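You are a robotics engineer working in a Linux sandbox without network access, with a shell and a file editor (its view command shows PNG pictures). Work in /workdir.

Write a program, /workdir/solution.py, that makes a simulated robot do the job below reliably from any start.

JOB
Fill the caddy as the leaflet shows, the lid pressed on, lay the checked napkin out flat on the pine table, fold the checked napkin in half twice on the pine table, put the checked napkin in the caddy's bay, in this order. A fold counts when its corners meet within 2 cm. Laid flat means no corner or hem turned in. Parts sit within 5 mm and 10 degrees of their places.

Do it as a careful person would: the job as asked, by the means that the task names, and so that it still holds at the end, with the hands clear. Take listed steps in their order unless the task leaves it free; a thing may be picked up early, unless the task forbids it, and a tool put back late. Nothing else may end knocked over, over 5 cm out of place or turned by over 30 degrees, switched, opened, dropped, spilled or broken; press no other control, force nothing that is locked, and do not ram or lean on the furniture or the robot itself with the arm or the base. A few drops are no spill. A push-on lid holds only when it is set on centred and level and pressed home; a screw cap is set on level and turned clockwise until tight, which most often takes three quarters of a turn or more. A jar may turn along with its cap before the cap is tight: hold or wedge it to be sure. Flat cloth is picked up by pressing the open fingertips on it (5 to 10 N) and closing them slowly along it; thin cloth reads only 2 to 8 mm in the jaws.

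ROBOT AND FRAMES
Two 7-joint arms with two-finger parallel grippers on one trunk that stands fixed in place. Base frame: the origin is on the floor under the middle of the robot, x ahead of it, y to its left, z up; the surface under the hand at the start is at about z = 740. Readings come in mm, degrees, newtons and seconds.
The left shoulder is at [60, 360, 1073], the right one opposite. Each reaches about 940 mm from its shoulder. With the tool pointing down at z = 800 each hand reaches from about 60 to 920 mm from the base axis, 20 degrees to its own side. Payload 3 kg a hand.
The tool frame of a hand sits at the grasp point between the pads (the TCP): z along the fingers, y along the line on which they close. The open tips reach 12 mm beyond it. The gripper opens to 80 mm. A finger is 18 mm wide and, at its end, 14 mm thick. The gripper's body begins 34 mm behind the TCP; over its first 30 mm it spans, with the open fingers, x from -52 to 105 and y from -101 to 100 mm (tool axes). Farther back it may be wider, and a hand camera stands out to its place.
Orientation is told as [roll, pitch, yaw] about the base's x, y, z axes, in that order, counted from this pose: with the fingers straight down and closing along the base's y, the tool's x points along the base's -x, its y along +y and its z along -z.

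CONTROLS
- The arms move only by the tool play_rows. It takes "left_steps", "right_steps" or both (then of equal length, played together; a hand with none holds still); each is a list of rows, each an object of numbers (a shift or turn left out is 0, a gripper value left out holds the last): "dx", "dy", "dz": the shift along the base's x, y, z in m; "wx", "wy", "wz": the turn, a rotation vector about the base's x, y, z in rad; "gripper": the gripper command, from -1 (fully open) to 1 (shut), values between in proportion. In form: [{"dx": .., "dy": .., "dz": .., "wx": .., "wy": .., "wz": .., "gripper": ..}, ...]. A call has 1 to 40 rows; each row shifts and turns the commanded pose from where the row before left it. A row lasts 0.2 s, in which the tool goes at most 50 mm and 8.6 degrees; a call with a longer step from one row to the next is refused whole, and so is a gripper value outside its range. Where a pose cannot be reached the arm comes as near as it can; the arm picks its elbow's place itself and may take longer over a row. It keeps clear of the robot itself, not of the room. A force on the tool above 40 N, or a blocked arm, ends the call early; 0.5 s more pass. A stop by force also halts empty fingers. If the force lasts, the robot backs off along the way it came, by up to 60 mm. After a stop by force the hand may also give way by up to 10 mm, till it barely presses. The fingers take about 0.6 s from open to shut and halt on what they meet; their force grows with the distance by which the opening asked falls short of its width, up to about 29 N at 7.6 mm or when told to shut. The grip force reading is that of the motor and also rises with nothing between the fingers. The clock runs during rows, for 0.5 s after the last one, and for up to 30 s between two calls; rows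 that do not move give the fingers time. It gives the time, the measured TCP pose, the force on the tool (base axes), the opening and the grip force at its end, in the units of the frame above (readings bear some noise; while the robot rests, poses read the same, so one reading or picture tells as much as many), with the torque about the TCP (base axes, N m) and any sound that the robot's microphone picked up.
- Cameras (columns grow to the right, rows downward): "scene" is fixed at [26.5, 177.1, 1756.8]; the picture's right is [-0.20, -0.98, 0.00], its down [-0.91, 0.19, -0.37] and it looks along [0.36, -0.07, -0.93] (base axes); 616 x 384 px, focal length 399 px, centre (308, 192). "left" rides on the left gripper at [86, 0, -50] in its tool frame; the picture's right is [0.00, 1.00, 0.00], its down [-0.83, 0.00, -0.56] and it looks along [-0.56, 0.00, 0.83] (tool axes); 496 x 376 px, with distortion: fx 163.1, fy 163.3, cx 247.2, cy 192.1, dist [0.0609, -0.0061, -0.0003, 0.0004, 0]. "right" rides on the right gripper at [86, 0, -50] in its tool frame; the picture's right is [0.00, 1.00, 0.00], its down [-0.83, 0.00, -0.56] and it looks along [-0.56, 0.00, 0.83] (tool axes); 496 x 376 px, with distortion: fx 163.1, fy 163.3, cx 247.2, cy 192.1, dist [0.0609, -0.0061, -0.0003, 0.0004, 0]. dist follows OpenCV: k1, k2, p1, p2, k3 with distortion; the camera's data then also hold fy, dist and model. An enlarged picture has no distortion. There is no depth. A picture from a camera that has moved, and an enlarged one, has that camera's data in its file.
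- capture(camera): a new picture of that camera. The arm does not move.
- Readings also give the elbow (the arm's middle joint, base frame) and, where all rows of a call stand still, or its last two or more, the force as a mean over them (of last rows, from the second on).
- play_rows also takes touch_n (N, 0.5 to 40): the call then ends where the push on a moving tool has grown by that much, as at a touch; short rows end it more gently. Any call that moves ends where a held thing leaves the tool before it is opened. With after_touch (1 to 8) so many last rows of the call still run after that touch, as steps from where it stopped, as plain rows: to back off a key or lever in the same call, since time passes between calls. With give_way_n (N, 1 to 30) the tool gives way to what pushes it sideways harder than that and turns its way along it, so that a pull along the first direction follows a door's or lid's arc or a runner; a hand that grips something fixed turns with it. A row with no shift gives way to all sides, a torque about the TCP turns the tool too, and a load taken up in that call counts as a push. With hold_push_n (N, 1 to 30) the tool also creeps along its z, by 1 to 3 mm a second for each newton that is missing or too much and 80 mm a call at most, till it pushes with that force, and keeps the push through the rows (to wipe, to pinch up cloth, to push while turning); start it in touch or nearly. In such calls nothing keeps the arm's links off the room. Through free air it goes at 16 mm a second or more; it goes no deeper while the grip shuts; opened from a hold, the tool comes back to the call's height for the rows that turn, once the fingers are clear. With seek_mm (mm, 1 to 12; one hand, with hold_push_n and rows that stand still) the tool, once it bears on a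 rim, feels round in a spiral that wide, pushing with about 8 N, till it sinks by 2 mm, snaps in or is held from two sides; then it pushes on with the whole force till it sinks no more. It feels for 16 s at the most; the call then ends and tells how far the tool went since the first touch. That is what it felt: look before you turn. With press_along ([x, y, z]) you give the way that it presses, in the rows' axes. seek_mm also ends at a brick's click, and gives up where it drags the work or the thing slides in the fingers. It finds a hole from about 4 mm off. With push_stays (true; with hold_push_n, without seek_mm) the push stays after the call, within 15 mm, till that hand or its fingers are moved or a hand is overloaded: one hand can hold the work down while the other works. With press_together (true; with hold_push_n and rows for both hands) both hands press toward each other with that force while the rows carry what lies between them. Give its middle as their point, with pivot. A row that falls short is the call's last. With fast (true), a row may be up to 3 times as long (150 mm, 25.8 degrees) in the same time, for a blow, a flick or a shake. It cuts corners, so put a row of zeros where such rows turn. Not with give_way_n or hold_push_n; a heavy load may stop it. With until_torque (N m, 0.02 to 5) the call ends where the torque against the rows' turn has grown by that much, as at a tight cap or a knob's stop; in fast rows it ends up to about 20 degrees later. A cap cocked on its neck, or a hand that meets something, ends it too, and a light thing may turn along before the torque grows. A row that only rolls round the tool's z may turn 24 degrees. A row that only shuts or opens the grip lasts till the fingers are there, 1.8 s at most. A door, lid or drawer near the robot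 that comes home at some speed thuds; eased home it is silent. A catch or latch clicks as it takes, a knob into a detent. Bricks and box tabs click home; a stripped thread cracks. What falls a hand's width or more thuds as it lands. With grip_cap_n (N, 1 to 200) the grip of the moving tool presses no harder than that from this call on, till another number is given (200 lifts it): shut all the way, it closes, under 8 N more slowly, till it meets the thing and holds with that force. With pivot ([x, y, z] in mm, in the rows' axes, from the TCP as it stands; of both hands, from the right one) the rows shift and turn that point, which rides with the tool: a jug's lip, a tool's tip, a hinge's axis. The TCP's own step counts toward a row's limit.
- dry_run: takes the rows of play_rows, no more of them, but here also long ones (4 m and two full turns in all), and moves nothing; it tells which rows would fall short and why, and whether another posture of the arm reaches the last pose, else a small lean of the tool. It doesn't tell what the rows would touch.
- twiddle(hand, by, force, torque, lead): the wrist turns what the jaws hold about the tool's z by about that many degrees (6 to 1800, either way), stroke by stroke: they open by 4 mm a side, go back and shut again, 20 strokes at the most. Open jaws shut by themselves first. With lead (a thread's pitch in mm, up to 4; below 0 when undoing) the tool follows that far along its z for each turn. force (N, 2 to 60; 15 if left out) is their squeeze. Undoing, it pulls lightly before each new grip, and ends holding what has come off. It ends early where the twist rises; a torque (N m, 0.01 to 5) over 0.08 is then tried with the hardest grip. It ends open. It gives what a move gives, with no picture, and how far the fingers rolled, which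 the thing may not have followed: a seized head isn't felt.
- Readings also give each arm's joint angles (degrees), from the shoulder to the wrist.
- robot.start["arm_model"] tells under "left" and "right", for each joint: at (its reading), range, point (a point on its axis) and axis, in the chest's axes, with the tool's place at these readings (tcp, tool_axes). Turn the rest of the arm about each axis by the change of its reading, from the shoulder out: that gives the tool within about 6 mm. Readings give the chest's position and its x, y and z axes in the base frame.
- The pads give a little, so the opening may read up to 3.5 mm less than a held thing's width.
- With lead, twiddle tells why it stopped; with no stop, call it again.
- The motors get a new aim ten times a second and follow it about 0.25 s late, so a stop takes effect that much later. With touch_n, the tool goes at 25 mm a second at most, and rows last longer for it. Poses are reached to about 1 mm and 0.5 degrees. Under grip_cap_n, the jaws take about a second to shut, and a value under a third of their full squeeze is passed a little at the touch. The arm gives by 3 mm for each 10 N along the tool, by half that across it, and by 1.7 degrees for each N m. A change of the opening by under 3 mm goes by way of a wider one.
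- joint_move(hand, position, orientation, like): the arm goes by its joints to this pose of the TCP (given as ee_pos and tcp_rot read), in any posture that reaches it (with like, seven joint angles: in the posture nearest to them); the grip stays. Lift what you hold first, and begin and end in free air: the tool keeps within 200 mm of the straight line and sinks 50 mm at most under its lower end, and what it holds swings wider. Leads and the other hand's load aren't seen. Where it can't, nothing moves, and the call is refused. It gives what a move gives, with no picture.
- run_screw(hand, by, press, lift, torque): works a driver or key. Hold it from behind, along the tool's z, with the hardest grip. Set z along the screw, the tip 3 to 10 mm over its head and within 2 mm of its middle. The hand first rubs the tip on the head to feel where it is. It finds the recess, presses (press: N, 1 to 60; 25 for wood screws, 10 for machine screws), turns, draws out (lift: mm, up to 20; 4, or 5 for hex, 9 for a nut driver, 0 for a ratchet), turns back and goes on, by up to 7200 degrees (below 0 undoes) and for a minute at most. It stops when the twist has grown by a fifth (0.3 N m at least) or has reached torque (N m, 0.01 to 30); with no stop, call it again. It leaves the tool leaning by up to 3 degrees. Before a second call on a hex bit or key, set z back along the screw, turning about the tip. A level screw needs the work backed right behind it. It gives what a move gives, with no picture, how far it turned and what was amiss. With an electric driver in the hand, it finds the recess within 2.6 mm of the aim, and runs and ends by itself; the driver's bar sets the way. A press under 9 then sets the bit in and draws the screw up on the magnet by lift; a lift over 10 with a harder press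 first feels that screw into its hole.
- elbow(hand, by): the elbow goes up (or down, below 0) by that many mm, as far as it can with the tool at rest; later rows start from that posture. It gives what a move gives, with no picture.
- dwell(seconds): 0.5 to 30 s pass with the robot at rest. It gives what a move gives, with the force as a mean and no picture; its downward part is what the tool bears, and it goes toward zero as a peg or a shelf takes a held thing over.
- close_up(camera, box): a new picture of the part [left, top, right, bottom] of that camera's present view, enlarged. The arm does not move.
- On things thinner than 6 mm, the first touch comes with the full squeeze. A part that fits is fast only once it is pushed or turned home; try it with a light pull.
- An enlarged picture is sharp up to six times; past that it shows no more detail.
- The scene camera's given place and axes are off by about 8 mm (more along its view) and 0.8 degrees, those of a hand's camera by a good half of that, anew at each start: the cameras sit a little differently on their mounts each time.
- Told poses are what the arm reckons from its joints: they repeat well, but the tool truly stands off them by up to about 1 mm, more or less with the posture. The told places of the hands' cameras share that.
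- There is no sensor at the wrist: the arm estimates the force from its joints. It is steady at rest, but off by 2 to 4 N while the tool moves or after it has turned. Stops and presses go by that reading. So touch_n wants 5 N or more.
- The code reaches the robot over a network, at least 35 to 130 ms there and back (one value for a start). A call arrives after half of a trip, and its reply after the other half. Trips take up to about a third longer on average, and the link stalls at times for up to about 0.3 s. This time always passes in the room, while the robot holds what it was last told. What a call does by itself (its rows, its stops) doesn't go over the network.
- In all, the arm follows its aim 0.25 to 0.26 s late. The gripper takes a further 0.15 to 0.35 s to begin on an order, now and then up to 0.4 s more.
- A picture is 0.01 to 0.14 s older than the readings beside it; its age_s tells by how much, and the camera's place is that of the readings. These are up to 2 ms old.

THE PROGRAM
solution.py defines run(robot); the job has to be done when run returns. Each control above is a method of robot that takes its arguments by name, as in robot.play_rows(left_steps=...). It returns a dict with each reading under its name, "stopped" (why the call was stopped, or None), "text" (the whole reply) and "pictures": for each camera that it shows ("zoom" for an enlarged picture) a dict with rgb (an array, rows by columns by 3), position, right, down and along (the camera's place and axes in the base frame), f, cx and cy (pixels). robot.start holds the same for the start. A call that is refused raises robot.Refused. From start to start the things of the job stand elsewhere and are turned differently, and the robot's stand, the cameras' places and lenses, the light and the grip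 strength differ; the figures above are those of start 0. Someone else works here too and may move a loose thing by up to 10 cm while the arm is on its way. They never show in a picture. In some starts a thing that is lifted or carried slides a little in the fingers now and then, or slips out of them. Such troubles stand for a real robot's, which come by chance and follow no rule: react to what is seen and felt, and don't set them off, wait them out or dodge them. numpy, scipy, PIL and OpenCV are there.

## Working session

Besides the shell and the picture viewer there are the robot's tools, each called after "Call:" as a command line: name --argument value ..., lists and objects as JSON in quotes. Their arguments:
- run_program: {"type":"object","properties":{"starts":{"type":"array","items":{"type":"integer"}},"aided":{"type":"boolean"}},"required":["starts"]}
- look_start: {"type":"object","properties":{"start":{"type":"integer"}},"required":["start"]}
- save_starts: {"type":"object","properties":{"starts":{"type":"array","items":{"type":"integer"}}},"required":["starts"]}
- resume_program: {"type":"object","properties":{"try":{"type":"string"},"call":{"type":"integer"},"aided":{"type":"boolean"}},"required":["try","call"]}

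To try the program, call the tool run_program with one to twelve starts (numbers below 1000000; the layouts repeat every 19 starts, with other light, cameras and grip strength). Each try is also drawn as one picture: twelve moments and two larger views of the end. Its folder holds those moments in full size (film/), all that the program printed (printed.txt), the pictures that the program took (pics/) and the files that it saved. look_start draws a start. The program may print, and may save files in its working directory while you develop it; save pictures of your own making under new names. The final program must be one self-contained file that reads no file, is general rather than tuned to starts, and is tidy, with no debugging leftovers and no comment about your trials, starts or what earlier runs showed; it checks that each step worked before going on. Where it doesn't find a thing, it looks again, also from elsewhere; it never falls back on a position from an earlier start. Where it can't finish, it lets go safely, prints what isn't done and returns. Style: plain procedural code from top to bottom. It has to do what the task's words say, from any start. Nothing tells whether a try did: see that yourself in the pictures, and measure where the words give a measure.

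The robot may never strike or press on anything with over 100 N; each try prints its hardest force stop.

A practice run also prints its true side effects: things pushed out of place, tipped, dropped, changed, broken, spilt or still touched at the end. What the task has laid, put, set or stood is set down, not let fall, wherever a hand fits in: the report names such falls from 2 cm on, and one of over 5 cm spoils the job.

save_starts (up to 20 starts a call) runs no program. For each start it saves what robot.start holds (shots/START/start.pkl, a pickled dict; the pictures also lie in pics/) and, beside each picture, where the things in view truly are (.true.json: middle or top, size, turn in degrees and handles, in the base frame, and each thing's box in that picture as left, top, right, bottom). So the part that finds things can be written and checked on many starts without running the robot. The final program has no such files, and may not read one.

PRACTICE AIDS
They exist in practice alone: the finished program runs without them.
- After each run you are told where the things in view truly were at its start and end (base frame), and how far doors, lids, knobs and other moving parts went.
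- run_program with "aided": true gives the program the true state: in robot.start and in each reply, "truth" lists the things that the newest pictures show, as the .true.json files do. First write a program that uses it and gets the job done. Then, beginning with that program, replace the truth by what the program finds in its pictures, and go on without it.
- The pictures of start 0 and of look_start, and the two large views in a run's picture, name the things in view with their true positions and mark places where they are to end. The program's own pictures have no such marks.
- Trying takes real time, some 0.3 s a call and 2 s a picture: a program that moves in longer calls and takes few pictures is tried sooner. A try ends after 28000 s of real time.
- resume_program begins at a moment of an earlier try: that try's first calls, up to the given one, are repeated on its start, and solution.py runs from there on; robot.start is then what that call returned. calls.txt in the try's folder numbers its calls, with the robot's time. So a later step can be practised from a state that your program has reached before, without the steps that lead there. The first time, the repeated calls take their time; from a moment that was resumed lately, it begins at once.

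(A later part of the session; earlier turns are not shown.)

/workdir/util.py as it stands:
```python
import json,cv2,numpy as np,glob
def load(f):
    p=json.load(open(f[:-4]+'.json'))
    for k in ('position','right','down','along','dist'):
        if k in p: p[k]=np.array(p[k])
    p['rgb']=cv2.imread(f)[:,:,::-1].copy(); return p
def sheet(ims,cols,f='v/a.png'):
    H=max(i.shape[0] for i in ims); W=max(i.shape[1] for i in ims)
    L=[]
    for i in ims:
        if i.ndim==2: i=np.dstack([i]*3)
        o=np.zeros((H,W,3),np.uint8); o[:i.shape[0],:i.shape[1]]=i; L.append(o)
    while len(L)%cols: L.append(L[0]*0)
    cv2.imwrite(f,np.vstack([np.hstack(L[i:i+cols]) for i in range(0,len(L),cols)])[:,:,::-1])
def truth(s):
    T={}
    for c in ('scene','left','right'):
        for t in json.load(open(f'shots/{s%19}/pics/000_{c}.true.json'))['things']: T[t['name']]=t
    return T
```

```bash
cd /workdir; cat f/10_base.py f/05_debug.py f/20_motion.py f/30_cam.py
```

```text
"""Fill the supper caddy, then spread the checked napkin, fold it twice and lay it in the caddy's bay."""
import cv2
import numpy as np
from scipy.optimize import least_squares
from scipy.spatial.transform import Rotation

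# Lengths are in mm and angles in degrees, in the base frame.
TABLE = 740.0
UP = np.array([0.0, 0.0, 1.0])
FINGERS_DOWN = np.diag([-1.0, 1.0, -1.0])
CAMERA_ON_TOOL = np.array([86.0, 0.0, -50.0])
SHOULDER = {'left': np.array([60.0, 360.0]), 'right': np.array([60.0, -360.0])}
HANDS = ('left', 'right')

# What the program has learnt so far: the last reading, the cameras' mounts, the caddy's place and so on.
state = {}


# ---------------------------------------------------------------- geometry

def unit(v):
    return np.asarray(v, float) / np.linalg.norm(v)


def heading(v):
    return float(np.degrees(np.arctan2(v[1], v[0])))


def toward(angle):
    return np.array([np.cos(np.radians(angle)), np.sin(np.radians(angle))])


def wrap(angle, period=360.0):
    return (angle + period / 2) % period - period / 2


def at_height(points, z):
    points = np.asarray(points, float)[..., :2]
    return np.concatenate([points, np.broadcast_to(z, points.shape[:-1])[..., None]], -1)


def turn(axis, angle):
    return Rotation.from_rotvec(unit(axis) * np.radians(angle)).as_matrix()


def tool(yaw=0.0, pitch=0.0, roll=0.0):
    return Rotation.from_euler('xyz', [roll, pitch, yaw], degrees=True).as_matrix() @ FINGERS_DOWN


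import time  #D
def log(*a):  #D
    with open('log.txt', 'a') as f: print('%6.1f' % state['reading']['t'], *[str(np.round(np.array(x, float), 2).tolist()).replace(' ', '') if isinstance(x, (np.ndarray, float, np.floating)) else x for x in a], file=f)  #D
def note(control, reply):  #D
    state['n'] = state.get('n', 0) + 1  #D
    if 'truth' in reply: state.setdefault('truth', {}).update({t['name']: t for t in reply['truth']})  #D
    if control == 'dry_run':  #D
        if any('fall short' in k for k in reply): log('   dry', reply['text'][:200].replace('\n', ' '))  #D
    elif control != 'close_up':  #D
        extra = {k: v for k, v in reply.items() if not k.startswith(('left_', 'right_', 'chest')) and 'joints allow' not in k and k not in ('t', 'text', 'pictures', 'truth', 'stopped')}  #D
        s = ' '.join('%s%s%s F%s g%s' % (h[0].upper(), reply[h + '_ee_pos'], reply[h + '_tcp_rot'], reply[h + '_contact_force'], reply[h + '_finger_gap']) for h in ('left', 'right') if np.abs(np.subtract(state.get('was' + h, 0), reply[h + '_ee_pos'] + [reply[h + '_finger_gap']])).max() > 0.9)  #D
        for h in ('left', 'right'): state['was' + h] = reply[h + '_ee_pos'] + [reply[h + '_finger_gap']]  #D
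        log('   #%d' % state['n'], s.replace(', ', ','), (reply['stopped'] or '').split(';')[0].replace('stopped in ', '').replace('the force on the tool', 'force')[:90], extra or '', *[l for l in reply['text'].split('\n') if l.startswith('heard')])  #D
def keep(tag, **data):  #D
    import pickle; state['kept'] = state.get('kept', 0) + 1  #D
    def slim(x): return {k: slim(v) for k, v in x.items() if k != 'colour'} if isinstance(x, dict) else [slim(v) for v in x] if isinstance(x, list) else x  #D
    pickle.dump(slim(dict(data, state={k: v for k, v in state.items() if k not in ('robot', 'reading')})), open('k%02d_%s.pkl' % (state['kept'], tag), 'wb'))  #D
def cloth_log(tag):  #D
    n = state.get('truth', {}).get('checked napkin', {})  #D
    log('TRUE', tag, str(np.array(n.get('own_corners', [])).astype(int).tolist()).replace(', ', ','), n.get('lies_open'), n.get('top_z'))  #D
# ---------------------------------------------------------------- moving

class GiveUp(Exception):
    """A step of the job cannot be finished."""


def call(control, **arguments):
    reply = getattr(state['robot'], control)(**arguments)
    if 'left_ee_pos' in reply:
        state['reading'] = reply
    note(control, reply)  #D
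    return reply


def position(hand):
    return np.array(state['reading'][hand + '_ee_pos'], float)


def orientation(hand):
    return tool(*state['reading'][hand + '_tcp_rot'][::-1])


def opening(hand):
    return state['reading'][hand + '_finger_gap']


def bearing(hand, point):
    """The direction from the hand's shoulder to a point: the yaw at which its wrist is at ease there."""
    return heading(np.asarray(point)[:2] - SHOULDER[hand])


def row(shift=(0, 0, 0), spin=(0, 0, 0), gap=None):
    values = dict(zip(('dx', 'dy', 'dz', 'wx', 'wy', 'wz'), map(float, [*np.divide(shift, 1000), *spin])))
    return values if gap is None else dict(values, gripper=float(np.clip(1 - gap / 40, -1, 1)))


def rows_through(legs, step, spin):
    """Rows for each hand. A leg maps hands to (place, orientation, gap); what is left out or None stays."""
    hands = sorted({hand for leg in legs for hand in leg})
    poses = {hand: (position(hand), orientation(hand)) for hand in hands}
    rows = {hand: [] for hand in hands}
    for leg in legs:
        changes = {}
        for hand in hands:
            place, turned, gap = (*leg.get(hand, ()), None, None, None)[:3]
            place = poses[hand][0] if place is None else np.asarray(place, float)
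            turned = poses[hand][1] if turned is None else turned
            changes[hand] = (place - poses[hand][0], Rotation.from_matrix(turned @ poses[hand][1].T).as_rotvec(), gap)
            poses[hand] = (place, turned)
        count = max(max(np.linalg.norm(shift) / step, np.degrees(np.linalg.norm(twist)) / spin)
                    for shift, twist, _ in changes.values())
        count = max(1, int(np.ceil(count)))
        for hand, (shift, twist, gap) in changes.items():
            rows[hand] += [row(shift / count, twist / count, gap)] * count
    return rows, poses


def go(legs, step=45.0, spin=8.4, **options):
    """Move through the legs; tells whether the hands arrived."""
    rows, poses = rows_through(legs, step, spin)
    for first in range(0, max(map(len, rows.values())), 40):
        if call('play_rows', **{hand + '_steps': rows[hand][first:first + 40] for hand in rows}, **options)['stopped']:
            return False
    return all(np.linalg.norm(position(hand) - place) < 8 and np.trace(turned @ orientation(hand).T) > 2.99
               for hand, (place, turned) in poses.items())


def move(hand, place=None, turned=None, gap=None, **options):
    return go([{hand: (place, turned, gap)}], **options)


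def in_reach(legs):
    """Whether a dry run gets through these legs."""
    rows, _ = rows_through(legs, 400.0, 60.0)
    try:
        reply = call('dry_run', **{hand + '_steps': steps for hand, steps in rows.items()})
    except state['robot'].Refused:
        return False
    return not any('fall short' in key for key in reply)


def reach_strain(hand, place, turned):
    """How far the wrist would be from where the arm holds it with ease; 0 well within reach."""
    wrist = place - 210 * turned[:, 2]
    stretch = np.linalg.norm(wrist - at_height(SHOULDER[hand], 1073.0))
    roll = wrap(heading(turned[:, 1]) - 90 - bearing(hand, wrist) - 45)
    other = np.linalg.norm(wrist[:2] - SHOULDER[hand] * [1, -1])
    return max(0, 330 - stretch, stretch - 770, 250 - other) + 3 * max(0, abs(roll) - 135)


def way_to(hand, place, turned, gap=None, clear=TABLE + 110):
    """Legs to a pose: up to a clear height, across with the wrist turning the way that it can, and down."""
    here, now = position(hand), orientation(hand)
    legs = [{hand: (at_height(here, clear),)}] if here[2] < clear - 5 else []
    start, end = at_height(here, max(here[2], clear)), at_height(place, max(place[2], clear))
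    rolls = [wrap(heading(axes[:, 1]) - 90 - bearing(hand, point) - 45) + bearing(hand, point) + 45
             for point, axes in ((here, now), (place, turned))]
    if abs(rolls[1] - rolls[0]) > 120:
        legs.append({hand: ((start + end) / 2, tool(np.mean(rolls)))})
    legs.append({hand: (end, turned, gap)})
    return legs + ([{hand: (place,)}] if end[2] > place[2] else [])


def set_gap(hands, gap):
    call('play_rows', **{hand + '_steps': [row(gap=gap), row()] for hand in hands})


def travel(hand, place, turned, gap=None, clear=TABLE + 110):
    """Bring the hand to a pose in free air, by its joints where the straight way fails; tells whether it is there."""
    if go(way_to(hand, place, turned, gap, clear)):
        return True
    move(hand, at_height(position(hand), max(position(hand)[2], clear + 100)))
    try:
        call('joint_move', hand=hand, position=list(at_height(place, max(place[2], clear + 100))),
             orientation=list(Rotation.from_matrix(turned @ FINGERS_DOWN).as_euler('xyz', degrees=True)))
    except state['robot'].Refused:
        return False
    return move(hand, place, turned, gap)


def park(hand):
    side = 1 if hand == 'left' else -1
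    place = np.array([400.0, 540.0 * side, 1050.0])
    if np.linalg.norm(position(hand) - place) > 20:
        travel(hand, place, tool(10 * side), 80, clear=TABLE + 160)


def make_room_for(hand):
    park('left' if hand == 'right' else 'right')


# ---------------------------------------------------------------- pictures

def as_view(picture, hand):
    """A picture as logarithms of its colours, with the camera's told place."""
    colour = np.log(cv2.GaussianBlur(picture['rgb'].astype(np.float32), (0, 0), 0.7) + 8)
    return {'hand': hand, 'colour': colour, 'focus': picture['f'], 'centre': np.array([picture['cx'], picture['cy']]),
            'told': (np.array(picture['position'], float),
                     np.array([picture['right'], picture['down'], picture['along']], float)),
            'rgb': picture['rgb'],  #D
            }


def camera_pose(view, mount=None):
    """The camera's place and axes, corrected by how it sits on its mount (a shift and a turn)."""
    mount = state['mount'][view['hand']] if mount is None else mount
    place, axes = view['told']
    return place + mount[:3] @ axes, Rotation.from_rotvec(mount[3:], degrees=True).as_matrix() @ axes


def project(view, points):
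    place, axes = camera_pose(view)
    local = (np.asarray(points, float) - place) @ axes.T
    return view['centre'] + view['focus'] * local[..., :2] / np.maximum(local[..., 2:], 1.0)


def rays(view, pixels, mount=None):
    place, axes = camera_pose(view, mount)
    return place, at_height((pixels - view['centre']) / view['focus'], 1.0) @ axes


def on_plane(view, pixels, z, mount=None):
    place, way = rays(view, pixels, mount)
    return place + way * ((z - place[2]) / way[..., 2])[..., None]


def sample(view, pixels, image=None):
    """The picture's values at these pixels, and which of the pixels lie inside it."""
    image = view['colour'] if image is None else image
    grid = (pixels - 0.5).astype(np.float32).reshape(pixels.shape[0], -1, 2)
    values = cv2.remap(image, grid, None, cv2.INTER_LINEAR, borderMode=cv2.BORDER_REPLICATE)
    inside = (pixels > 1).all(-1) & (pixels[..., 0] < image.shape[1] - 1) & (pixels[..., 1] < image.shape[0] - 1)
    return values.reshape(pixels.shape[:-1] + image.shape[2:]), inside


def floor_grid(low, high, cell):
    """Points of a map whose rows run along x and whose columns run along y."""
    return np.stack(np.meshgrid(np.arange(low[0], high[0], cell), np.arange(low[1], high[1], cell), indexing='ij'), -1)


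def tints(colour):
    """How much redder than green, and how much greener than blue."""
    return colour[..., 0] - colour[..., 1], colour[..., 1] - colour[..., 2]


def ramp(value, low, high):
    """0 at low, 1 at high, and in proportion between them."""
    return np.clip((value - low) / (high - low), 0, 1)


def likeness(colour, hand):
    """How grey, red, yellow and butter-pale a colour is, each from 0 to 1, judged against the table's wood."""
    colour = colour - state['wood'][hand]
    red, yellow = tints(colour)
    like = {'grey': ramp(yellow, -0.12, -0.2) * ramp(red, 0.1, 0.0), 'red': ramp(red, 0.25, 0.5),
            'yellow': ramp(yellow - 1.3 * red, 0.1, 0.2) * ramp(yellow, -0.3, -0.2)}
    washed_out = ramp(red, -0.05, -0.12) * ramp(colour[..., 1], -0.15, 0.05)
    return like | {'pale': np.maximum(like['yellow'], washed_out) * ramp(yellow, 0.5, 0.3)}


def find_edges(view, points, normals, reach, weights=(1.0, 0.0, 0.0)):
    """Pixels of the clearest colour step within reach of each point, along its normal, and the steps' heights."""
    offsets = np.arange(-reach - 1.5, reach + 1.6, 0.25)
    pixels = project(view, points[:, None] + normals[:, None] * offsets[:, None])
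    colour, inside = sample(view, pixels)
    channels = np.stack([np.exp(colour).mean(-1) / np.exp(colour).mean((1, 2))[:, None], *tints(colour)], -1)
    step = np.linalg.norm((channels[:, 8:] - channels[:, :-8]) * weights, axis=-1)
    best = np.argmax(step * (1 - 0.5 * (offsets[4:-4] / (reach + 1)) ** 2), 1)
    index = np.arange(len(points))
    sound = inside.all(1) & (best > 0) & (best < step.shape[1] - 1)
    return pixels[index, best + 4], step[index, best] * sound


def wide_view(hand):
    """All that the hand's camera sees clear of the fingers."""
    return as_view(call('close_up', camera=hand, box=[80, 0, 416, 240])['pictures']['zoom'], hand)


def close_view(hand, point, radius):
    """An enlarged picture of a ball round the point."""
    lens = state['robot'].start['pictures'][hand]
    turned = orientation(hand)
    right, down, along = (turned @ np.array([[0, 1, 0], [-0.83, 0, -0.56], [-0.56, 0, 0.83]]).T).T
    way = point - position(hand) - turned @ CAMERA_ON_TOOL
    depth = max(way @ along, 30.0)
    size = np.array([248.0, 188.0])
    half = size * np.clip(1.15 * lens['f'] * radius * np.linalg.norm(way) / depth ** 2 / 188, 0.17, 0.72)
    middle = np.clip(np.array([lens['cx'], lens['cy']]) + lens['f'] * np.array([way @ right, way @ down]) / depth,
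                     half, 2 * size - half)
    box = [int(value) for value in (*(middle - half), *(middle + half))]
    return as_view(call('close_up', camera=hand, box=box)['pictures']['zoom'], hand)


def viewpoint(hand, point, yaw, distance, slant):
    """A pose, in reach if there is one, from which the camera sees the point slanting so far from straight down."""
    poses = []
    for swing in (0, 15, -15, 30, -30):
        eye = point + distance * (np.cos(np.radians(slant)) * UP - np.sin(np.radians(slant)) * at_height(toward(yaw + swing), 0))
        for pitch in np.array([0, 10, -10, 20]) + 25 - slant:
            turned = tool(yaw + swing, pitch)
            place = eye - turned @ CAMERA_ON_TOOL
            poses.append((reach_strain(hand, place, turned) + 0.01 * len(poses), place, turned))
    return min(poses, key=lambda pose: pose[0])[1:]
```

```bash
cd /workdir; cat f/70_cloth_vis.py f/80_napkin.py f/90_main.py; cat t17.py; cat mm.py; cat lg.sh
```

```text
# ---------------------------------------------------------------- finding the napkin

NAPKIN = 320.0
CHECK = NAPKIN / 14
CLOTH_TOP = TABLE + 1.5


def disc(radius):
    return cv2.getStructuringElement(cv2.MORPH_ELLIPSE, (2 * radius + 1, 2 * radius + 1))


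def napkin_map(view, middle, half, in_bay=False):
    """The napkin as seen from above, in cells of 1 mm, or None: its mask, its outline and how red it is."""
    low = np.round(middle[:2]) - half
    grid = floor_grid(low, low + 2 * half, 1.0)
    pixels = project(view, at_height(grid, CLOTH_TOP + 7 * in_bay))
    colour, seen = sample(view, pixels)
    for z in (TABLE + 30,) if in_bay else (TABLE, TABLE + 30, TABLE + 70):
        local = to_frame(on_plane(view, pixels, z), state['caddy'])
        if in_bay:
            seen &= np.abs(local - BAY).max(-1) < 125
        else:
            seen &= (np.abs(local) - CADDY_HALF).max(-1) > 2 if z < TABLE + 50 else np.abs(local - WELLS['chili'][:2]).max(-1) > 22
    red, yellow = tints(colour)
    checks = cv2.morphologyEx((seen & (red - yellow > 0.45)).astype(np.uint8), cv2.MORPH_OPEN, disc(1))
    around = seen & (cv2.dilate(checks, disc(22)) == 0) & (cv2.dilate(checks, disc(50)) > 0)
    within = (cv2.morphologyEx(checks, cv2.MORPH_CLOSE, disc(10)) > 0) & (cv2.dilate(checks, disc(2)) == 0)
    if within.sum() < 300 or around.sum() < 300:
        return None
    pale = yellow < (np.median(yellow[around]) + np.median(yellow[within])) / 2
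    mask = seen & (pale | (red - yellow > 0.3)) & (cv2.dilate(checks, disc(24)) > 0)
    mask = cv2.morphologyEx(cv2.morphologyEx(mask.astype(np.uint8), cv2.MORPH_CLOSE, disc(1)), cv2.MORPH_OPEN, disc(2))
    outline = max(cv2.findContours(mask, cv2.RETR_EXTERNAL, cv2.CHAIN_APPROX_NONE)[0], key=cv2.contourArea)
    mask = cv2.drawContours(np.zeros_like(mask), [outline], -1, 1, -1)
    return {'low': low, 'mask': mask.astype(np.float32), 'outline': outline[:, 0, ::-1] + low, 'redness': red,
            'eye': camera_pose(view)[0], 'middle': grid[mask > 0].mean(0), 'area': cv2.contourArea(outline),
            'whole': bool(cv2.erode(seen.astype(np.uint8), disc(3), borderValue=0)[mask > 0].all())}


def map_values(cloth, layer, points):
    cells = (points - cloth['low'])[..., ::-1].astype(np.float32)
    return cv2.remap(cloth[layer], cells.reshape(len(cells), -1, 2), None, cv2.INTER_LINEAR).reshape(points.shape[:-1])


def corner_scores(cloth, frames):
    """How much each frame (x, y, turn of the diagonal, skew, two stretches) looks like a true corner, from 0 to 1.

    A true corner has two straight hems, and checks that begin at them. Also tells whether they begin with a red
    stripe, going along the clockwise hem and along the other."""
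    ways = [frames[:, 4 + k, None] * toward(frames[:, 2] + side * (45 + frames[:, 3])).T for k, side in enumerate((-1, 1))]

    def values(layer, spots):
        return map_values(cloth, layer, frames[:, None, :2] + spots[:, :1] * ways[0][:, None] + spots[:, 1:] * ways[1][:, None])

    squares = floor_grid((0, 0), (4, 4), 1).reshape(-1, 2)
    squares = np.repeat(squares[squares.sum(1) < 5], 4, 0)
    redness = values('redness', (squares + np.resize([[0.25, 0.25], [0.25, 0.75], [0.75, 0.25], [0.75, 0.75]], squares.shape)) * CHECK / 2)
    redness = (redness - redness.mean(1, keepdims=True)) / (redness.std(1, keepdims=True) + 0.02)
    stripes = np.array([[0, 0], [0, 1], [1, 0], [1, 1]])
    dyed = ((squares + stripes[:, None]) % 2).sum(-1)
    pattern = np.array([0.0, 0.2, 1.0])[dyed]
    pattern = (pattern - pattern.mean(1, keepdims=True)) / pattern.std(1, keepdims=True)
    match = redness @ pattern.T / len(squares)
    along = np.arange(3.0, 40.0, 3.0)
    hem = lambda off: np.concatenate([np.c_[along, 0 * along + off], np.c_[0 * along + off, along]])
    edges = (values('mask', hem(2.5)) - values('mask', hem(-2.5))).reshape(len(frames), 2, -1).mean(2)
    return np.maximum(match.max(1), 0) * np.sqrt(np.maximum(edges, 0).prod(1)), stripes[match.argmax(1)]


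def fit_corner(cloth, tip, inward):
    random = np.random.default_rng(1)
    mean, spread = np.array([*tip, inward, 0, 1, 1]), np.array([4, 4, 8, 4, 0.05, 0.05])
    for _ in range(9):
        frames = mean + spread * random.normal(size=(250, 6))
        scores, _ = corner_scores(cloth, frames)
        scores -= 0.0005 * frames[:, 3] ** 2 + 2 * ((frames[:, 4:] - 1) ** 2).sum(1)
        best = frames[np.argsort(-scores)[:20]]
        mean, spread = best.mean(0), 0.3 * spread + 0.8 * best.std(0)
    score, dyed = corner_scores(cloth, mean[None])
    return {'tip': mean[:2], 'inward': mean[2], 'score': score[0], 'dyed': dyed[0], 'frame': mean}


def outline_corners(cloth):
    """The outline's sharp bends, each fitted as a corner, the truest first."""
    points, arm = cloth['outline'].astype(float), 22
    ahead, behind = np.roll(points, -arm, 0) - points, np.roll(points, arm, 0) - points
    ahead, behind = (way / np.maximum(np.linalg.norm(way, axis=1, keepdims=True), 1) for way in (ahead, behind))
    inward = ahead + behind
    sharp = (ahead * behind).sum(1) - 2 * (map_values(cloth, 'mask', (points + 6 * inward)[:, None])[:, 0] < 0.5)
    corners = []
    while sharp.max() > -0.72 and len(corners) < 12:
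        best = np.argmax(sharp)
        corners.append(fit_corner(cloth, points[best] - 2 * unit(inward[best]), heading(inward[best])))
        sharp[np.linalg.norm(points - points[best], axis=1) < 22] = -2
    return sorted(corners, key=lambda corner: -corner['score'])


# ---------------------------------------------------------------- handling the napkin

PINCH_HEIGHT = TABLE + 11


def work_corner():
    """Where the near right corner of the spread napkin is to lie: on the table and clear of caddy and board."""
    return np.array([max(state['near'] + 35, 330), max(state['caddy'][1], state['first caddy'][1]) + 205])


def look_at_napkin(middle):
    """The map of the whole napkin, from above this place or else from places round it."""
    make_room_for('left')
    searches = [middle + way for way in ((0, 250), (150, 0), (0, -250))]
    for _ in range(6):
        go(way_to('left', *viewpoint('left', at_height(middle + [30, 0], TABLE), 0, 375, 10), 80))
        view = wide_view('left')
        cloth = napkin_map(view, middle, 300)
        if cloth and cloth['whole']:
            radius = np.linalg.norm(cloth['outline'] - cloth['middle'], axis=1).max()
            view = close_view('left', at_height(cloth['middle'], TABLE), 0.9 * radius + 20)
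            closer = napkin_map(view, cloth['middle'], int(radius) + 60)
            keep('look', views=[view], middle=cloth['middle']); cloth_log('look')  #D
            return closer if closer and closer['whole'] else cloth
        log('not whole', cloth and cloth['middle'])  #D
        if cloth is None and not searches:
            break
        middle = cloth['middle'] if cloth else searches.pop(0)
    raise GiveUp('the napkin was not found')


def corner_closely(hand, corner):
    """The corner as the hand's camera sees it now in an enlarged picture, or None."""
    view = close_view(hand, at_height(corner['tip'] + 15 * toward(corner['inward']), TABLE), 55)
    cloth = napkin_map(view, corner['tip'], 90)
    keep('corner', views=[view], middle=corner['tip'])  #D
    if cloth is None:
        return None
    fits = [fit_corner(cloth, corner['tip'], corner['inward'])]
    fits += [fit for fit in outline_corners(cloth) if np.linalg.norm(fit['tip'] - corner['tip']) < 20]
    return max(fits, key=lambda fit: fit['score'])


def pinch(grips, gap, shift=False):
    """Press the open fingertips on the cloth and shut them; grips maps hands to (point, orientation).

    With shift, the hands move so that only the finger on the given side sweeps. Tells whether all hold cloth."""
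    hands = list(grips)
    go([{hand: (at_height(point, TABLE + 45), turned, gap) for hand, (point, turned, _) in grips.items()},
        {hand: (at_height(grips[hand][0], TABLE + 20),) for hand in hands}], step=20)
    go([{hand: (at_height(grips[hand][0], PINCH_HEIGHT),) for hand in hands}], step=4)
    count = int(gap // 6)
    call('play_rows', **{hand + '_steps': [row(at_height(grips[hand][2] * gap / 2 / count, 0.0), gap=width)
                                           for width in np.linspace(gap, 0, count + 1)[1:]] + [row()] * 3 for hand in hands})
    go([{hand: (position(hand) + 25 * UP,) for hand in hands}], step=10)
    log('pinch', [opening(hand) for hand in hands])  #D
    return all(opening(hand) > 0.7 for hand in hands)


def release(hands, gap=24):
    set_gap(hands, gap)
    go([{hand: (position(hand) + 20 * UP,) for hand in hands}, {hand: (position(hand) + 100 * UP,) for hand in hands}], step=20)


def run(robot):
    state.update(robot=robot, reading=robot.start, placed=[], loose={}, wood={},
                 mount={hand: np.zeros(6) for hand in HANDS})
    try:
        calibrate('right')
        calibrate('left')
        fill_caddy()
        park('right'); log('FILLED')  #D
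    except GiveUp as reason:
        print('Not done:', reason)
from t7 import *
use('70')
def show(cl,corners,S=256,half=None):
    im=cl['im'].copy(); cv2.polylines(im,[(cl['outline']-cl['low'])[:,::-1].astype(np.int32)],True,(0,0,255),1)
    im=np.ascontiguousarray(im[::-1,::-1]); n=len(im)
    P=lambda p: tuple((n-1-(p-cl['low'])[::-1]).astype(int).tolist())
    for c in corners:
        if c['score']<0.3: continue
        col=(0,255,0) if c['score']>0.6 else (0,255,255)
        for s in (-1,1): cv2.line(im,P(c['tip']),P(c['tip']+40*toward(c['inward']+s*(45+c['frame'][3]))),col,2)
        cv2.putText(im,'%d:%d%d'%(c['score']*100,*c['dyed']),P(c['tip']+[12,45]),0,0.8*n/500,col,2)
    return cv2.resize(im,(S,S),interpolation=cv2.INTER_AREA)
def cmap(v,mid,half,**k):
    cl=napkin_map(v,np.asarray(mid,float),half,**k)
    if cl: cl['im']=sample(v,project(v,at_height(floor_grid(cl['low'],cl['low']+2*half,1.),CLOTH_TOP)),np.ascontiguousarray(v['rgb']))[0]
    return cl
def grid_save(ims,cols,f='v/a.png'):
    while len(ims)%cols: ims.append(ims[0]*0)
    cv2.imwrite(f,np.vstack([np.hstack(ims[i:i+cols]) for i in range(0,len(ims),cols)])[...,::-1])
if __name__=='__main__':
    out=''
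    for run in runs('010')+runs('011')+runs('012'):
        d=restore(kept(run,'survey')[0],state); out+=' %.0f'%(table_edge(d['views'])-truth(num(run))['pine table']['top'][0]+390)
    print(out); print({s:truth(s)['pine table']['top'][:2] for s in range(19)})
    ims=[]; done=set()
    for run in runs('008')+runs('006')+runs('007'):
        s=num(run)
        if s in done: continue
        done.add(s); f=zooms(run)[0]; j=json.load(open(f[:-4]+'.json')); j['rgb']=cv2.imread(f)[...,::-1]; T=truth(s)
        state.update(mount={'left':np.zeros(6)},caddy=np.array([*T['supper caddy']['centre'][:2],90 if s!=15 else 0]))
        t=time.time(); cl=cmap(as_view(j,'left'),T['checked napkin']['centre'],170); cs=outline_corners(cl); im=show(cl,cs); cv2.putText(im,str(s),(3,20),0,.7,(255,255,0),2); ims.append(im)
    print(time.time()-t); grid_save(ims,5)
import sys,cv2,glob,numpy as np,os
# usage: mm.py runprefix cols width idx...   (idx: python index into the list of pics, or a glob)
runs=sorted(glob.glob(f'runs/{sys.argv[1]}*'),key=lambda r:(r.split('_')[0],int(r.split('start')[1].split('_')[0])))
cols=int(sys.argv[2]); W=int(sys.argv[3]); H=int(W*float(os.environ.get('A',0.76)))
ims=[]
for run in runs:
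  al=[f for f in sorted(glob.glob(run+'/pics/*.png')) if '/000_' not in f]
  fs=[]
  for a in sys.argv[4:]:
    try: fs.append(al[int(a)])
    except ValueError: fs+=sorted(glob.glob(f'{run}/{a}'))
    except IndexError: pass
  for f in fs:
    im=cv2.imread(f); s=min(W/im.shape[1],H/im.shape[0]); im=cv2.resize(im,None,fx=s,fy=s,interpolation=cv2.INTER_AREA if s<1 else cv2.INTER_CUBIC)
    o=np.zeros((H,W,3),np.uint8); o[:min(H,im.shape[0]),:min(W,im.shape[1])]=im[:H,:W]
    cv2.putText(o,run.split('start')[1]+':'+os.path.basename(f)[:-4],(3,16),0,0.55,(0,255,0),2); ims.append(o)
while len(ims)%cols: ims.append(ims[0]*0)
cv2.imwrite(os.environ.get('O','v/a.png'),np.vstack([np.hstack(ims[i:i+cols]) for i in range(0,len(ims),cols)]))
#!/bin/bash
# lg.sh run from to : compact log
awk -v a=${2:-0} -v b=${3:-99999} '$1+0>=a && $1+0<=b' runs/$1/log.txt | grep -v "  cand\|  dry" | sed 's/ \+/ /g; s/\.0\b//g' | cut -c1-${W:-170}
```

```bash
cd /workdir; cat f/60_fill.py; cat t7.py dev.py
```

```text
# ---------------------------------------------------------------- filling the caddy

PARTS = (*SHAKERS, 'pot', 'lid')
WELL_FLOOR = TABLE + 6
LID_OVERLAP = 8.0
GRIP_HEIGHT = dict.fromkeys(SHAKERS, 50.0) | {'pot': 37.0, 'lid': 27.0}
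GRIP_WIDTH = dict.fromkeys(SHAKERS, 32.0) | {'pot': 42.0, 'lid': 15.0}


def wells_middle():
    return at_height(from_frame([WELLS['pot'][0], 0.0], state['caddy']), WELL_TOP)


def free_wells():
    return tuple(name for name in WELLS if name not in state['placed'])


def seat(name):
    """Where the part's base belongs."""
    if name == 'lid':
        return seat('pot') + (HEIGHT['pot'] - LID_OVERLAP) * UP
    return at_height(from_frame(WELLS[name][:2], state['caddy']), WELL_FLOOR)


def known_parts():
    return state['loose'] | {name: (seat(name), UP) for name in state['placed']}


def find_caddy(hand):
    """Look for the caddy from above, from one place after another."""
    for eye in ((460, -110, 1100), (460, 130, 1100), (460, -330, 1100), (640, -110, 1110)):
        turned = tool(0 if hand == 'right' else -40, 20 if eye[0] < 600 else 0)
        go(way_to(hand, eye - turned @ CAMERA_ON_TOOL, turned))
        caddy, match = spot_caddy(wide_view(hand), free_wells())
        log('spot caddy', caddy, match)  #D
        if match > 0.38:
            state['caddy'] = caddy
            return
    raise GiveUp('the caddy was not found')


def calibrate(hand):
    """See the wells from three sides, and fit both the caddy's place and how the camera sits on its mount."""
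    make_room_for(hand)
    sides = {'right': ((-55, 330, 22), (10, 170, 12), (95, 220, 25)), 'left': ((-45, 330, 32), (5, 220, 35), (55, 260, 40))}
    for attempt in range(3):
        if attempt or 'caddy' not in state:
            find_caddy(hand)
        middle, views = wells_middle(), []
        for swing, distance, slant in sides[hand]:
            go(way_to(hand, *viewpoint(hand, middle, bearing(hand, middle) + swing, distance, slant), 80))
            views.append(close_view(hand, middle, 125))
        guesses = [spot_caddy(view, free_wells(), state['caddy'])[0] for view in views]
        caddy, share = fit_caddy(views, guesses, free_wells(), calibrate=True)
        log('calibrated', hand, caddy, share, state['mount'][hand])  #D
        keep('cal', views=views)  #D
        if share > 0.4:
            state['caddy'], state['wood'][hand] = caddy, wood_colour(views, caddy)
            return
        state['mount'][hand] = np.zeros(6)
    raise GiveUp(f'the {hand} camera could not be set right on the caddy')


def confirm_caddy(hand, guess):
    """Refine the caddy's place from where the hand is; tells whether it is about there."""
    view = close_view(hand, at_height(from_frame([WELLS['pot'][0], 0.0], guess), WELL_TOP), 130)
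    caddy, share = fit_caddy([view], [guess], free_wells())
    log('confirm', caddy - state['caddy'], share)  #D
    keep('re', views=[view])  #D
    if share > 0.3:
        state['caddy'] = caddy
    return share > 0.3


def refind_caddy(hand):
    """Look at the caddy from above, and find it anew if it has been moved."""
    for swing in (0, 40, -40):
        middle = (at_height(state['caddy'], WELL_TOP) + wells_middle()) / 2
        go(way_to(hand, *viewpoint(hand, middle, bearing(hand, middle) + swing, 330, 22), clear=TABLE + 160))
        if confirm_caddy(hand, state['caddy']) or confirm_caddy(hand, spot_caddy(wide_view(hand), free_wells(), state['caddy'])[0]):
            return
    raise GiveUp('the caddy was not found again')


def survey(thorough, shun):
    """Find the parts that are not yet in the caddy, from a row of places, or two rows if thorough."""
    hand, views = 'right', []
    make_room_for(hand)
    if thorough:
        refind_caddy(hand)
    middle = state['caddy'][:2]
    for reach_out, pitch in ((60, 5), (-160, 15))[not thorough:]:
        for side in sorted((-190, 0, 190), key=lambda side: side * (middle[1] - position(hand)[1])):
            eye = np.array([max(middle[0] + reach_out, 340), middle[1] + side, 1080])
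            go(way_to(hand, eye - tool(0, pitch) @ CAMERA_ON_TOOL, tool(0, pitch), 80))
            views += [as_view(call('close_up', camera=hand, box=box)['pictures']['zoom'], hand)
                      for box in ([0, 20, 290, 240], [206, 20, 496, 240])]
    keep('survey', views=views)  #D
    state['survey'] = views
    state['loose'] = spot_parts(views, [name for name in PARTS if name not in state['placed']], middle,
                                [seat(name) for name in state['placed']] + shun)
    for name, pose in state['loose'].items(): log('survey', name, *pose)  #D


def is_part(views, name, base, axis, least, sunk=0.0):
    """Whether the views show this part at this pose, rather than nothing or another shaker."""
    scores = {other: part_scores(views, other, base[None], axis[None], 2.0, sunk)[0]
              for other in (SHAKERS if name in SHAKERS else [name])}
    log('   is', name, np.array(list(scores.values())))  #D
    return scores[name] > max(least, max(scores.values()) - 0.1) and base[2] > TABLE - 5


def inspect(hand, name, base, axis):
    """Look at a part closely from two sides; gives the views and the part's pose."""
    middle, views = middle_of(name, base, axis), []
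    facing, now = bearing(hand, middle), heading(orientation(hand)[:, 1]) - 90
    for swing in sorted((-40, 40), key=lambda swing: abs(wrap(facing + swing - now))):
        go(way_to(hand, *viewpoint(hand, middle, facing + swing, 215, 33), 80))
        views.append(close_view(hand, middle, 62))
    fits = part_candidates(views, name, floor_grid(middle[:2] - 48, middle[:2] + 49, 4.0))
    base, axis, _ = max(fits + [fit_part(views, name, base, axis, 5.0, 1.5)],
                        key=lambda fit: fit[2] - 0.003 * np.linalg.norm(middle_of(name, *fit[:2]) - middle))
    base, axis, _ = fit_part(views, name, base, axis, 2.5, 0.6)
    log('inspect', name, base, axis, _)  #D
    keep('insp', views=views, name=name, base=base, axis=axis)  #D
    return views, base, axis


def hand_points(gap):
    """Points on the fingers, and points under the gripper's body, in the tool's axes."""
    fingers = [(x, side * (gap / 2 + out * (14 + (12 - z) / 4)), z)
               for x in (-9, 0, 9) for side in (-1, 1) for out in (0, 0.5, 1) for z in (12, 0, -12, -24)]
    body = [(x, y, z) for x in np.linspace(-52, 105, 12) for y in np.linspace(-101, 101, 15) for z in (-34, -64)]
    return np.array(fingers), np.array(body)


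def clearance(points, ignore=()):
    """The least distance from these points to the table, the caddy and the parts."""
    local = to_frame(points, state['caddy'])
    wall = np.abs((np.abs(local - BAY) - 107.5).max(1)) - 3.5
    block = np.maximum((np.abs(local) - CADDY_HALF).max(1), local[:, 0] + 75)
    gaps = [points[:, 2] - TABLE, np.maximum(wall, points[:, 2] - TABLE - 30), np.maximum(block, points[:, 2] - WELL_TOP)]
    for name, (base, axis) in known_parts().items():
        if name not in ignore:
            rise = (points - base) @ axis
            away = np.linalg.norm(points - base - rise[:, None] * axis, axis=1)
            gaps.append(np.maximum(away - CYLINDER[name][0], np.abs(rise - HEIGHT[name] / 2) - HEIGHT[name] / 2))
    return np.min(gaps)


def cloth_under(points):
    """The share of these places that the survey shows covered by the napkin's red checks."""
    layers = [(view, *sample(view, project(view, at_height(points, TABLE + 20)[None]))) for view in state['survey']]
    return min((likeness(colour, view['hand'])['red'].mean() for view, colour, inside in layers if inside.all()), default=0.0)


def grip_point(name, base, axis, turned):
    """Where the tool takes the part; one that lies is taken a little above its axis."""
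    return base + GRIP_HEIGHT[name] * axis - turned[:, 2] * (4 if axis[2] < 0.6 else 0)


def holds_for(hand, name, base, axis, lean=None):
    """Clear ways to hold the part at this pose, the easiest first: (cost, place, orientation).

    The lean is the angle between the tool and the part's axis, about the line on which the fingers close;
    it is given for a part that is already held."""
    leans = [lean] if lean is not None else (75, 70, 80) if axis[2] < 0.6 else (0, 10, -10, 20, -20)
    along_axis = Rotation.align_vectors([axis], [UP])[0].as_matrix()
    fingers, body = hand_points(GRIP_WIDTH[name] + (22 if lean is None else 10))
    holds = []
    for angle in leans:
        for yaw in range(0, 360, 5 if axis[2] < 0.6 else 10):
            turned = along_axis @ tool(yaw, angle)
            place = grip_point(name, base, axis, turned)
            spots = place + np.concatenate([fingers, body]) @ turned.T
            room = clearance(spots, {name})
            if room > 1 and turned[2, 2] < -0.15:
                ease = abs(wrap(heading(turned[:, 1]) - 90 - bearing(hand, place)))
                holds.append((2 * reach_strain(hand, place, turned) + 1.5 * abs(angle - leans[0]) + 0.1 * ease
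                              + 4 * max(0, 12 - room) + 60 * cloth_under(spots[:len(fingers)]), place, turned))
    return sorted((hold for hold in holds if hold[0] < 200), key=lambda hold: hold[0])


def reachable_hold(hand, holds):
    for cost, place, turned in holds[:40]:
        if in_reach(way_to(hand, place + 70 * UP, turned) + [{hand: (place - 4 * UP,)}]):
            log('   hold', hand, cost, turned[:, 2])  #D
            return turned
    return None


def hands_for(name):
    """The hands that have a clear hold on the part: the right one first, unless the left has it clearly easier."""
    holds = {hand: holds_for(hand, name, *state['loose'][name]) for hand in HANDS}
    return sorted((hand for hand in HANDS if holds[hand]), key=lambda hand: holds[hand][0][0] + 20 * (hand == 'left'))


def grips(hand, name):
    return abs(opening(hand) - GRIP_WIDTH[name] + 0.5) < 4


def pick_part(hand, name):
    """Take the part from where it was seen; tells whether the hand holds it."""
    make_room_for(hand)
    views, base, axis = inspect(hand, name, *state['loose'].pop(name))
    turned = reachable_hold(hand, holds_for(hand, name, base, axis)) if is_part(views, name, base, axis, 0.45) else None
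    if turned is None:
        return False
    gap, back = GRIP_WIDTH[name] + 22, -turned[:, 2]
    if not travel(hand, grip_point(name, base, axis, turned) + 48 * back, turned, 80):
        return False
    views.append(close_view(hand, middle_of(name, base, axis), 50))
    keep('fin', views=views, name=name, base=base, axis=axis)  #D
    log('   still', part_scores(views[-1:], name, base[None], axis[None], 2.5)[0])  #D
    if part_scores(views[-1:], name, base[None], axis[None], 2.5)[0] < 0.35:
        return False
    base, axis, _ = fit_pose(views, name, base, axis, 1.5, 0.0 if axis[2] > 0.9999 else 2.0, 0.6)
    log('final', name, base, axis, _)  #D
    state['near'] = min(state['near'], middle_of(name, base, axis)[0])
    place = grip_point(name, base, axis, turned)
    go([{hand: (None, None, gap)}, {hand: (place + 28 * back, turned)}], step=12)
    move(hand, place, turned, touch_n=8)
    if np.linalg.norm(position(hand) - place) < 6:
        set_gap([hand], 0)
        if grips(hand, name):
            state['held'] = ((base - position(hand)) @ orientation(hand) * [1, 0, 1], unit(axis @ orientation(hand) * [1, 0, 1]))
            return True
        set_gap([hand], gap)
    move(hand, position(hand) + 60 * back, step=20)
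    return False


def check_grip(hand, name):
    """See whether the held part has slid in the fingers, and if so note where it is now."""
    place, turned = position(hand), orientation(hand)
    base, axis = state['held']
    view = close_view(hand, place + turned @ middle_of(name, base, axis), 55)
    view['told'] = ((view['told'][0] - place) @ turned, view['told'][1] @ turned)
    before = part_scores([view], name, base[None], axis[None], 1.5)[0]
    base, axis, score = fit_pose([view], name, base, axis, np.array([2.0, 0.3, 5.0]), np.array([0.0, 4.0, 0.0]), 0.8)
    log('grip', name, before, score, base - state['held'][0], axis - state['held'][1])  #D
    keep('held', views=[view], name=name)  #D
    if score > before + 0.08 and np.linalg.norm(base - state['held'][0]) > 4:
        state['held'] = (base, axis)


def carry_height(name, start, end):
    """How high the held part's base must be to pass over all that lies between two places."""
    way = np.linspace(start[:2], end[:2], 30)
    tops = [base[2] + HEIGHT[other] for other, (base, _) in known_parts().items()
            if np.linalg.norm(way - base[:2], axis=1).min() < 65]
    return max(tops + [TABLE + 30]) + 12


def carry(hand, name, target):
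    """Bring the held part, upright, over the target; gives the tool's orientation there, or None."""
    lean = np.degrees(np.arctan2(state['held'][1][0], -state['held'][1][2]))
    turned = reachable_hold(hand, holds_for(hand, name, target, UP, lean)) if grips(hand, name) else None
    if turned is None:
        return None
    slant = max(abs(lean), np.degrees(np.arccos(min(1.0, -orientation(hand)[2, 2]))))
    height = carry_height(name, position(hand), target) + GRIP_HEIGHT[name] + 1.2 * max(0, slant - 15)
    arrived = (move(hand, at_height(position(hand), max(height, position(hand)[2])), step=20)
               and go(way_to(hand, at_height(target - turned @ state['held'][0], height), turned, clear=height), step=30))
    return turned if arrived and grips(hand, name) else None


def lower_part(hand, name, target, turned, depth):
    """Lower the held part onto the target, which lies this deep in its hole; tells whether it got there."""
    place = target - turned @ state['held'][0]
    move(hand, place + (depth + 14) * UP, turned, step=20)
    move(hand, place + (depth + 13) * UP, turned)
    move(hand, place - 8 * UP, turned, touch_n=7)
    if depth and grips(hand, name) and position(hand)[2] > place[2] + 3.5 and 'snap' not in state['reading']['text']:
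        call('play_rows', **{hand + '_steps': [row()] * 5}, press_along=[0, 0, -1], seek_mm=4, hold_push_n=25 if name == 'lid' else 10)
    log('lowered', name, position(hand) - place)  #D
    if grips(hand, name) and position(hand)[2] < place[2] + (6 if depth > LID_OVERLAP else 14):
        return True
    move(hand, position(hand) + 30 * UP, step=15)
    return False


def let_go(hand, name):
    set_gap([hand], GRIP_WIDTH[name] + 10)
    clear = position(hand) - 45 * orientation(hand)[:, 2]
    go([{hand: (clear,)}, {hand: (clear + 25 * UP, None, 80)}], step=20)


def seat_part(hand, name):
    """Carry the held part to its seat, set it in and let go; tells whether that was done."""
    for _ in range(3):
        turned = carry(hand, name, seat(name))
        if turned is None:
            return False
        if not confirm_caddy(hand, state['caddy']):
            refind_caddy(hand)
            continue
        if name != 'lid':
            check_grip(hand, name)
        if lower_part(hand, name, seat(name), turned, LID_OVERLAP if name == 'lid' else WELL_TOP - WELL_FLOOR):
            let_go(hand, name)
            return True
    return False


def stand_aside(hand, name):
    """Stand the held part in the bay or beside the caddy, from where it can be taken afresh."""
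    spots = [at_height(from_frame(BAY + (10, side), state['caddy']), WELL_FLOOR) for side in (0, 60, -60)]
    spots += [at_height(state['caddy'][:2] + way, TABLE) for way in ((0, -220), (200, 0))]
    for spot in spots:
        if all(np.linalg.norm((base - spot)[:2]) > 55 for base, _ in known_parts().values()):
            turned = carry(hand, name, spot)
            if turned is not None and lower_part(hand, name, spot, turned, 0):
                state['loose'][name] = (spot, UP)
                return let_go(hand, name)
    if grips(hand, name):
        raise GiveUp(f'no place was found for the {name}')


def press_lid(hand):
    """Press on the knob with shut fingers; tells whether the lid then stands as low as when it is home."""
    home = seat('lid') + (HEIGHT['lid'] + 12) * UP
    turned = reachable_hold(hand, holds_for(hand, 'lid', seat('lid'), UP))
    if turned is None or not go([{hand: (home + 30 * UP, turned, 0)}, {hand: (home + 18 * UP,)}], step=20):
        return False
    if not move(hand, home - 6 * UP, touch_n=6) or state['reading']['stopped']:
        call('play_rows', **{hand + '_steps': [row()] * 8}, press_along=[0, 0, -1], hold_push_n=25)
    height = position(hand)[2] - home[2]
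    log('lid height', height)  #D
    go([{hand: (home + 40 * UP,)}, {hand: (home + 70 * UP, None, 80)}], step=20)
    return abs(height) < 3.5


def sits_right(hand, name):
    """Whether the part is seen upright in its well, from where the hand is or else from two sides."""
    sunk = WELL_TOP - WELL_FLOOR
    return (is_part([close_view(hand, seat(name) + 0.7 * HEIGHT[name] * UP, 50)], name, seat(name), UP, 0.45, sunk)
            or is_part(inspect(hand, name, seat(name), UP)[0], name, seat(name), UP, 0.4, sunk))


def clear_round(name):
    """Move the nearest other loose part out of the gripper's way."""
    others = [other for other in state['loose'] if other != name and hands_for(other)]
    if others:
        other = min(others, key=lambda other: np.linalg.norm(state['loose'][other][0] - grip_point(name, *state['loose'][name], FINGERS_DOWN)))
        hand = hands_for(other)[0]
        if pick_part(hand, other):
            stand_aside(hand, other)


def fill_caddy():
    state['near'] = state['caddy'][0] - 190
    for name in PARTS:
        shun = []
        for attempt in range(8):
            if name not in state['loose']:
                survey(attempt > 1, shun if attempt % 2 == 0 else [])
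            last_seen = middle_of(name, *state['loose'].setdefault(name, (seat(name), UP)))
            hands = hands_for(name)
            if not hands:
                clear_round(name)
                continue
            hand = hands[attempt // 3 % len(hands)]
            if not pick_part(hand, name):
                shun = [last_seen]
            elif not seat_part(hand, name):
                stand_aside(hand, name)
            elif press_lid(hand) if name == 'lid' else sits_right(hand, name):
                state['placed'].append(name)
                break
        else:
            raise GiveUp(f'the {name} is not in its place in the caddy')


from dev import *
use('10','30','40','50')
def log(*a): LOG.append(a)
LOG=[]
def draw(v,name,b,a,S=240,W=110,sunk=0):
    p=middle_of(name,b,a); u=project(v,p); pl,ax=camera_pose(v); k=v['focus']/((p-pl)@ax[2]); z=S/(W*k)
    im=cv2.warpAffine(v['rgb'],np.array([[z,0,S/2-(u[0]-.5)*z-.5],[0,z,S/2-(u[1]-.5)*z-.5]]),(S,S),flags=cv2.INTER_CUBIC)
    for q in project(v,part_outline(name,b[None],a[None],pl,sunk)[0].reshape(-1,3)): cv2.circle(im,tuple(np.clip((q-u)*z+S/2,-9,999).astype(int).tolist()),1,(0,255,0),-1)
    return im
import glob,json,os,sys,time,pickle
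import numpy as np,cv2
from util import load,sheet,truth
np.set_printoptions(precision=2,suppress=True,linewidth=200)
def use(*names):
    g=sys._getframe(1).f_globals
    for f in sorted(glob.glob('/workdir/f/*.py')):
        if not names or any(os.path.basename(f).startswith(n) for n in names): exec(compile(open(f).read(),f,'exec'),g)
def zooms(run): return sorted(glob.glob(run+'/pics/*zoom.png'))
def runs(p): return sorted(glob.glob(f'runs/{p}*'),key=lambda r:(r.split('_')[0],int(r.split('start')[1].split('_')[0])))
def num(run): return int(run.split('start')[1].split('_')[0])
def kept(run,tag): return sorted(glob.glob(f'{run}/k*_{tag}.pkl'))
def restore(f,state):
    d=pickle.load(open(f,'rb')); state.clear(); state.update(d['state'])
    for v in d.get('views',[])+state.get('survey',[]): v['colour']=np.log(cv2.GaussianBlur(v['rgb'].astype(np.float32),(0,0),0.7)+8)
    return d
N={'salt':'salt shaker','pepper':'pepper shaker','chili':'chili shaker','pot':'butter pot','lid':'butter pot lid'}
```

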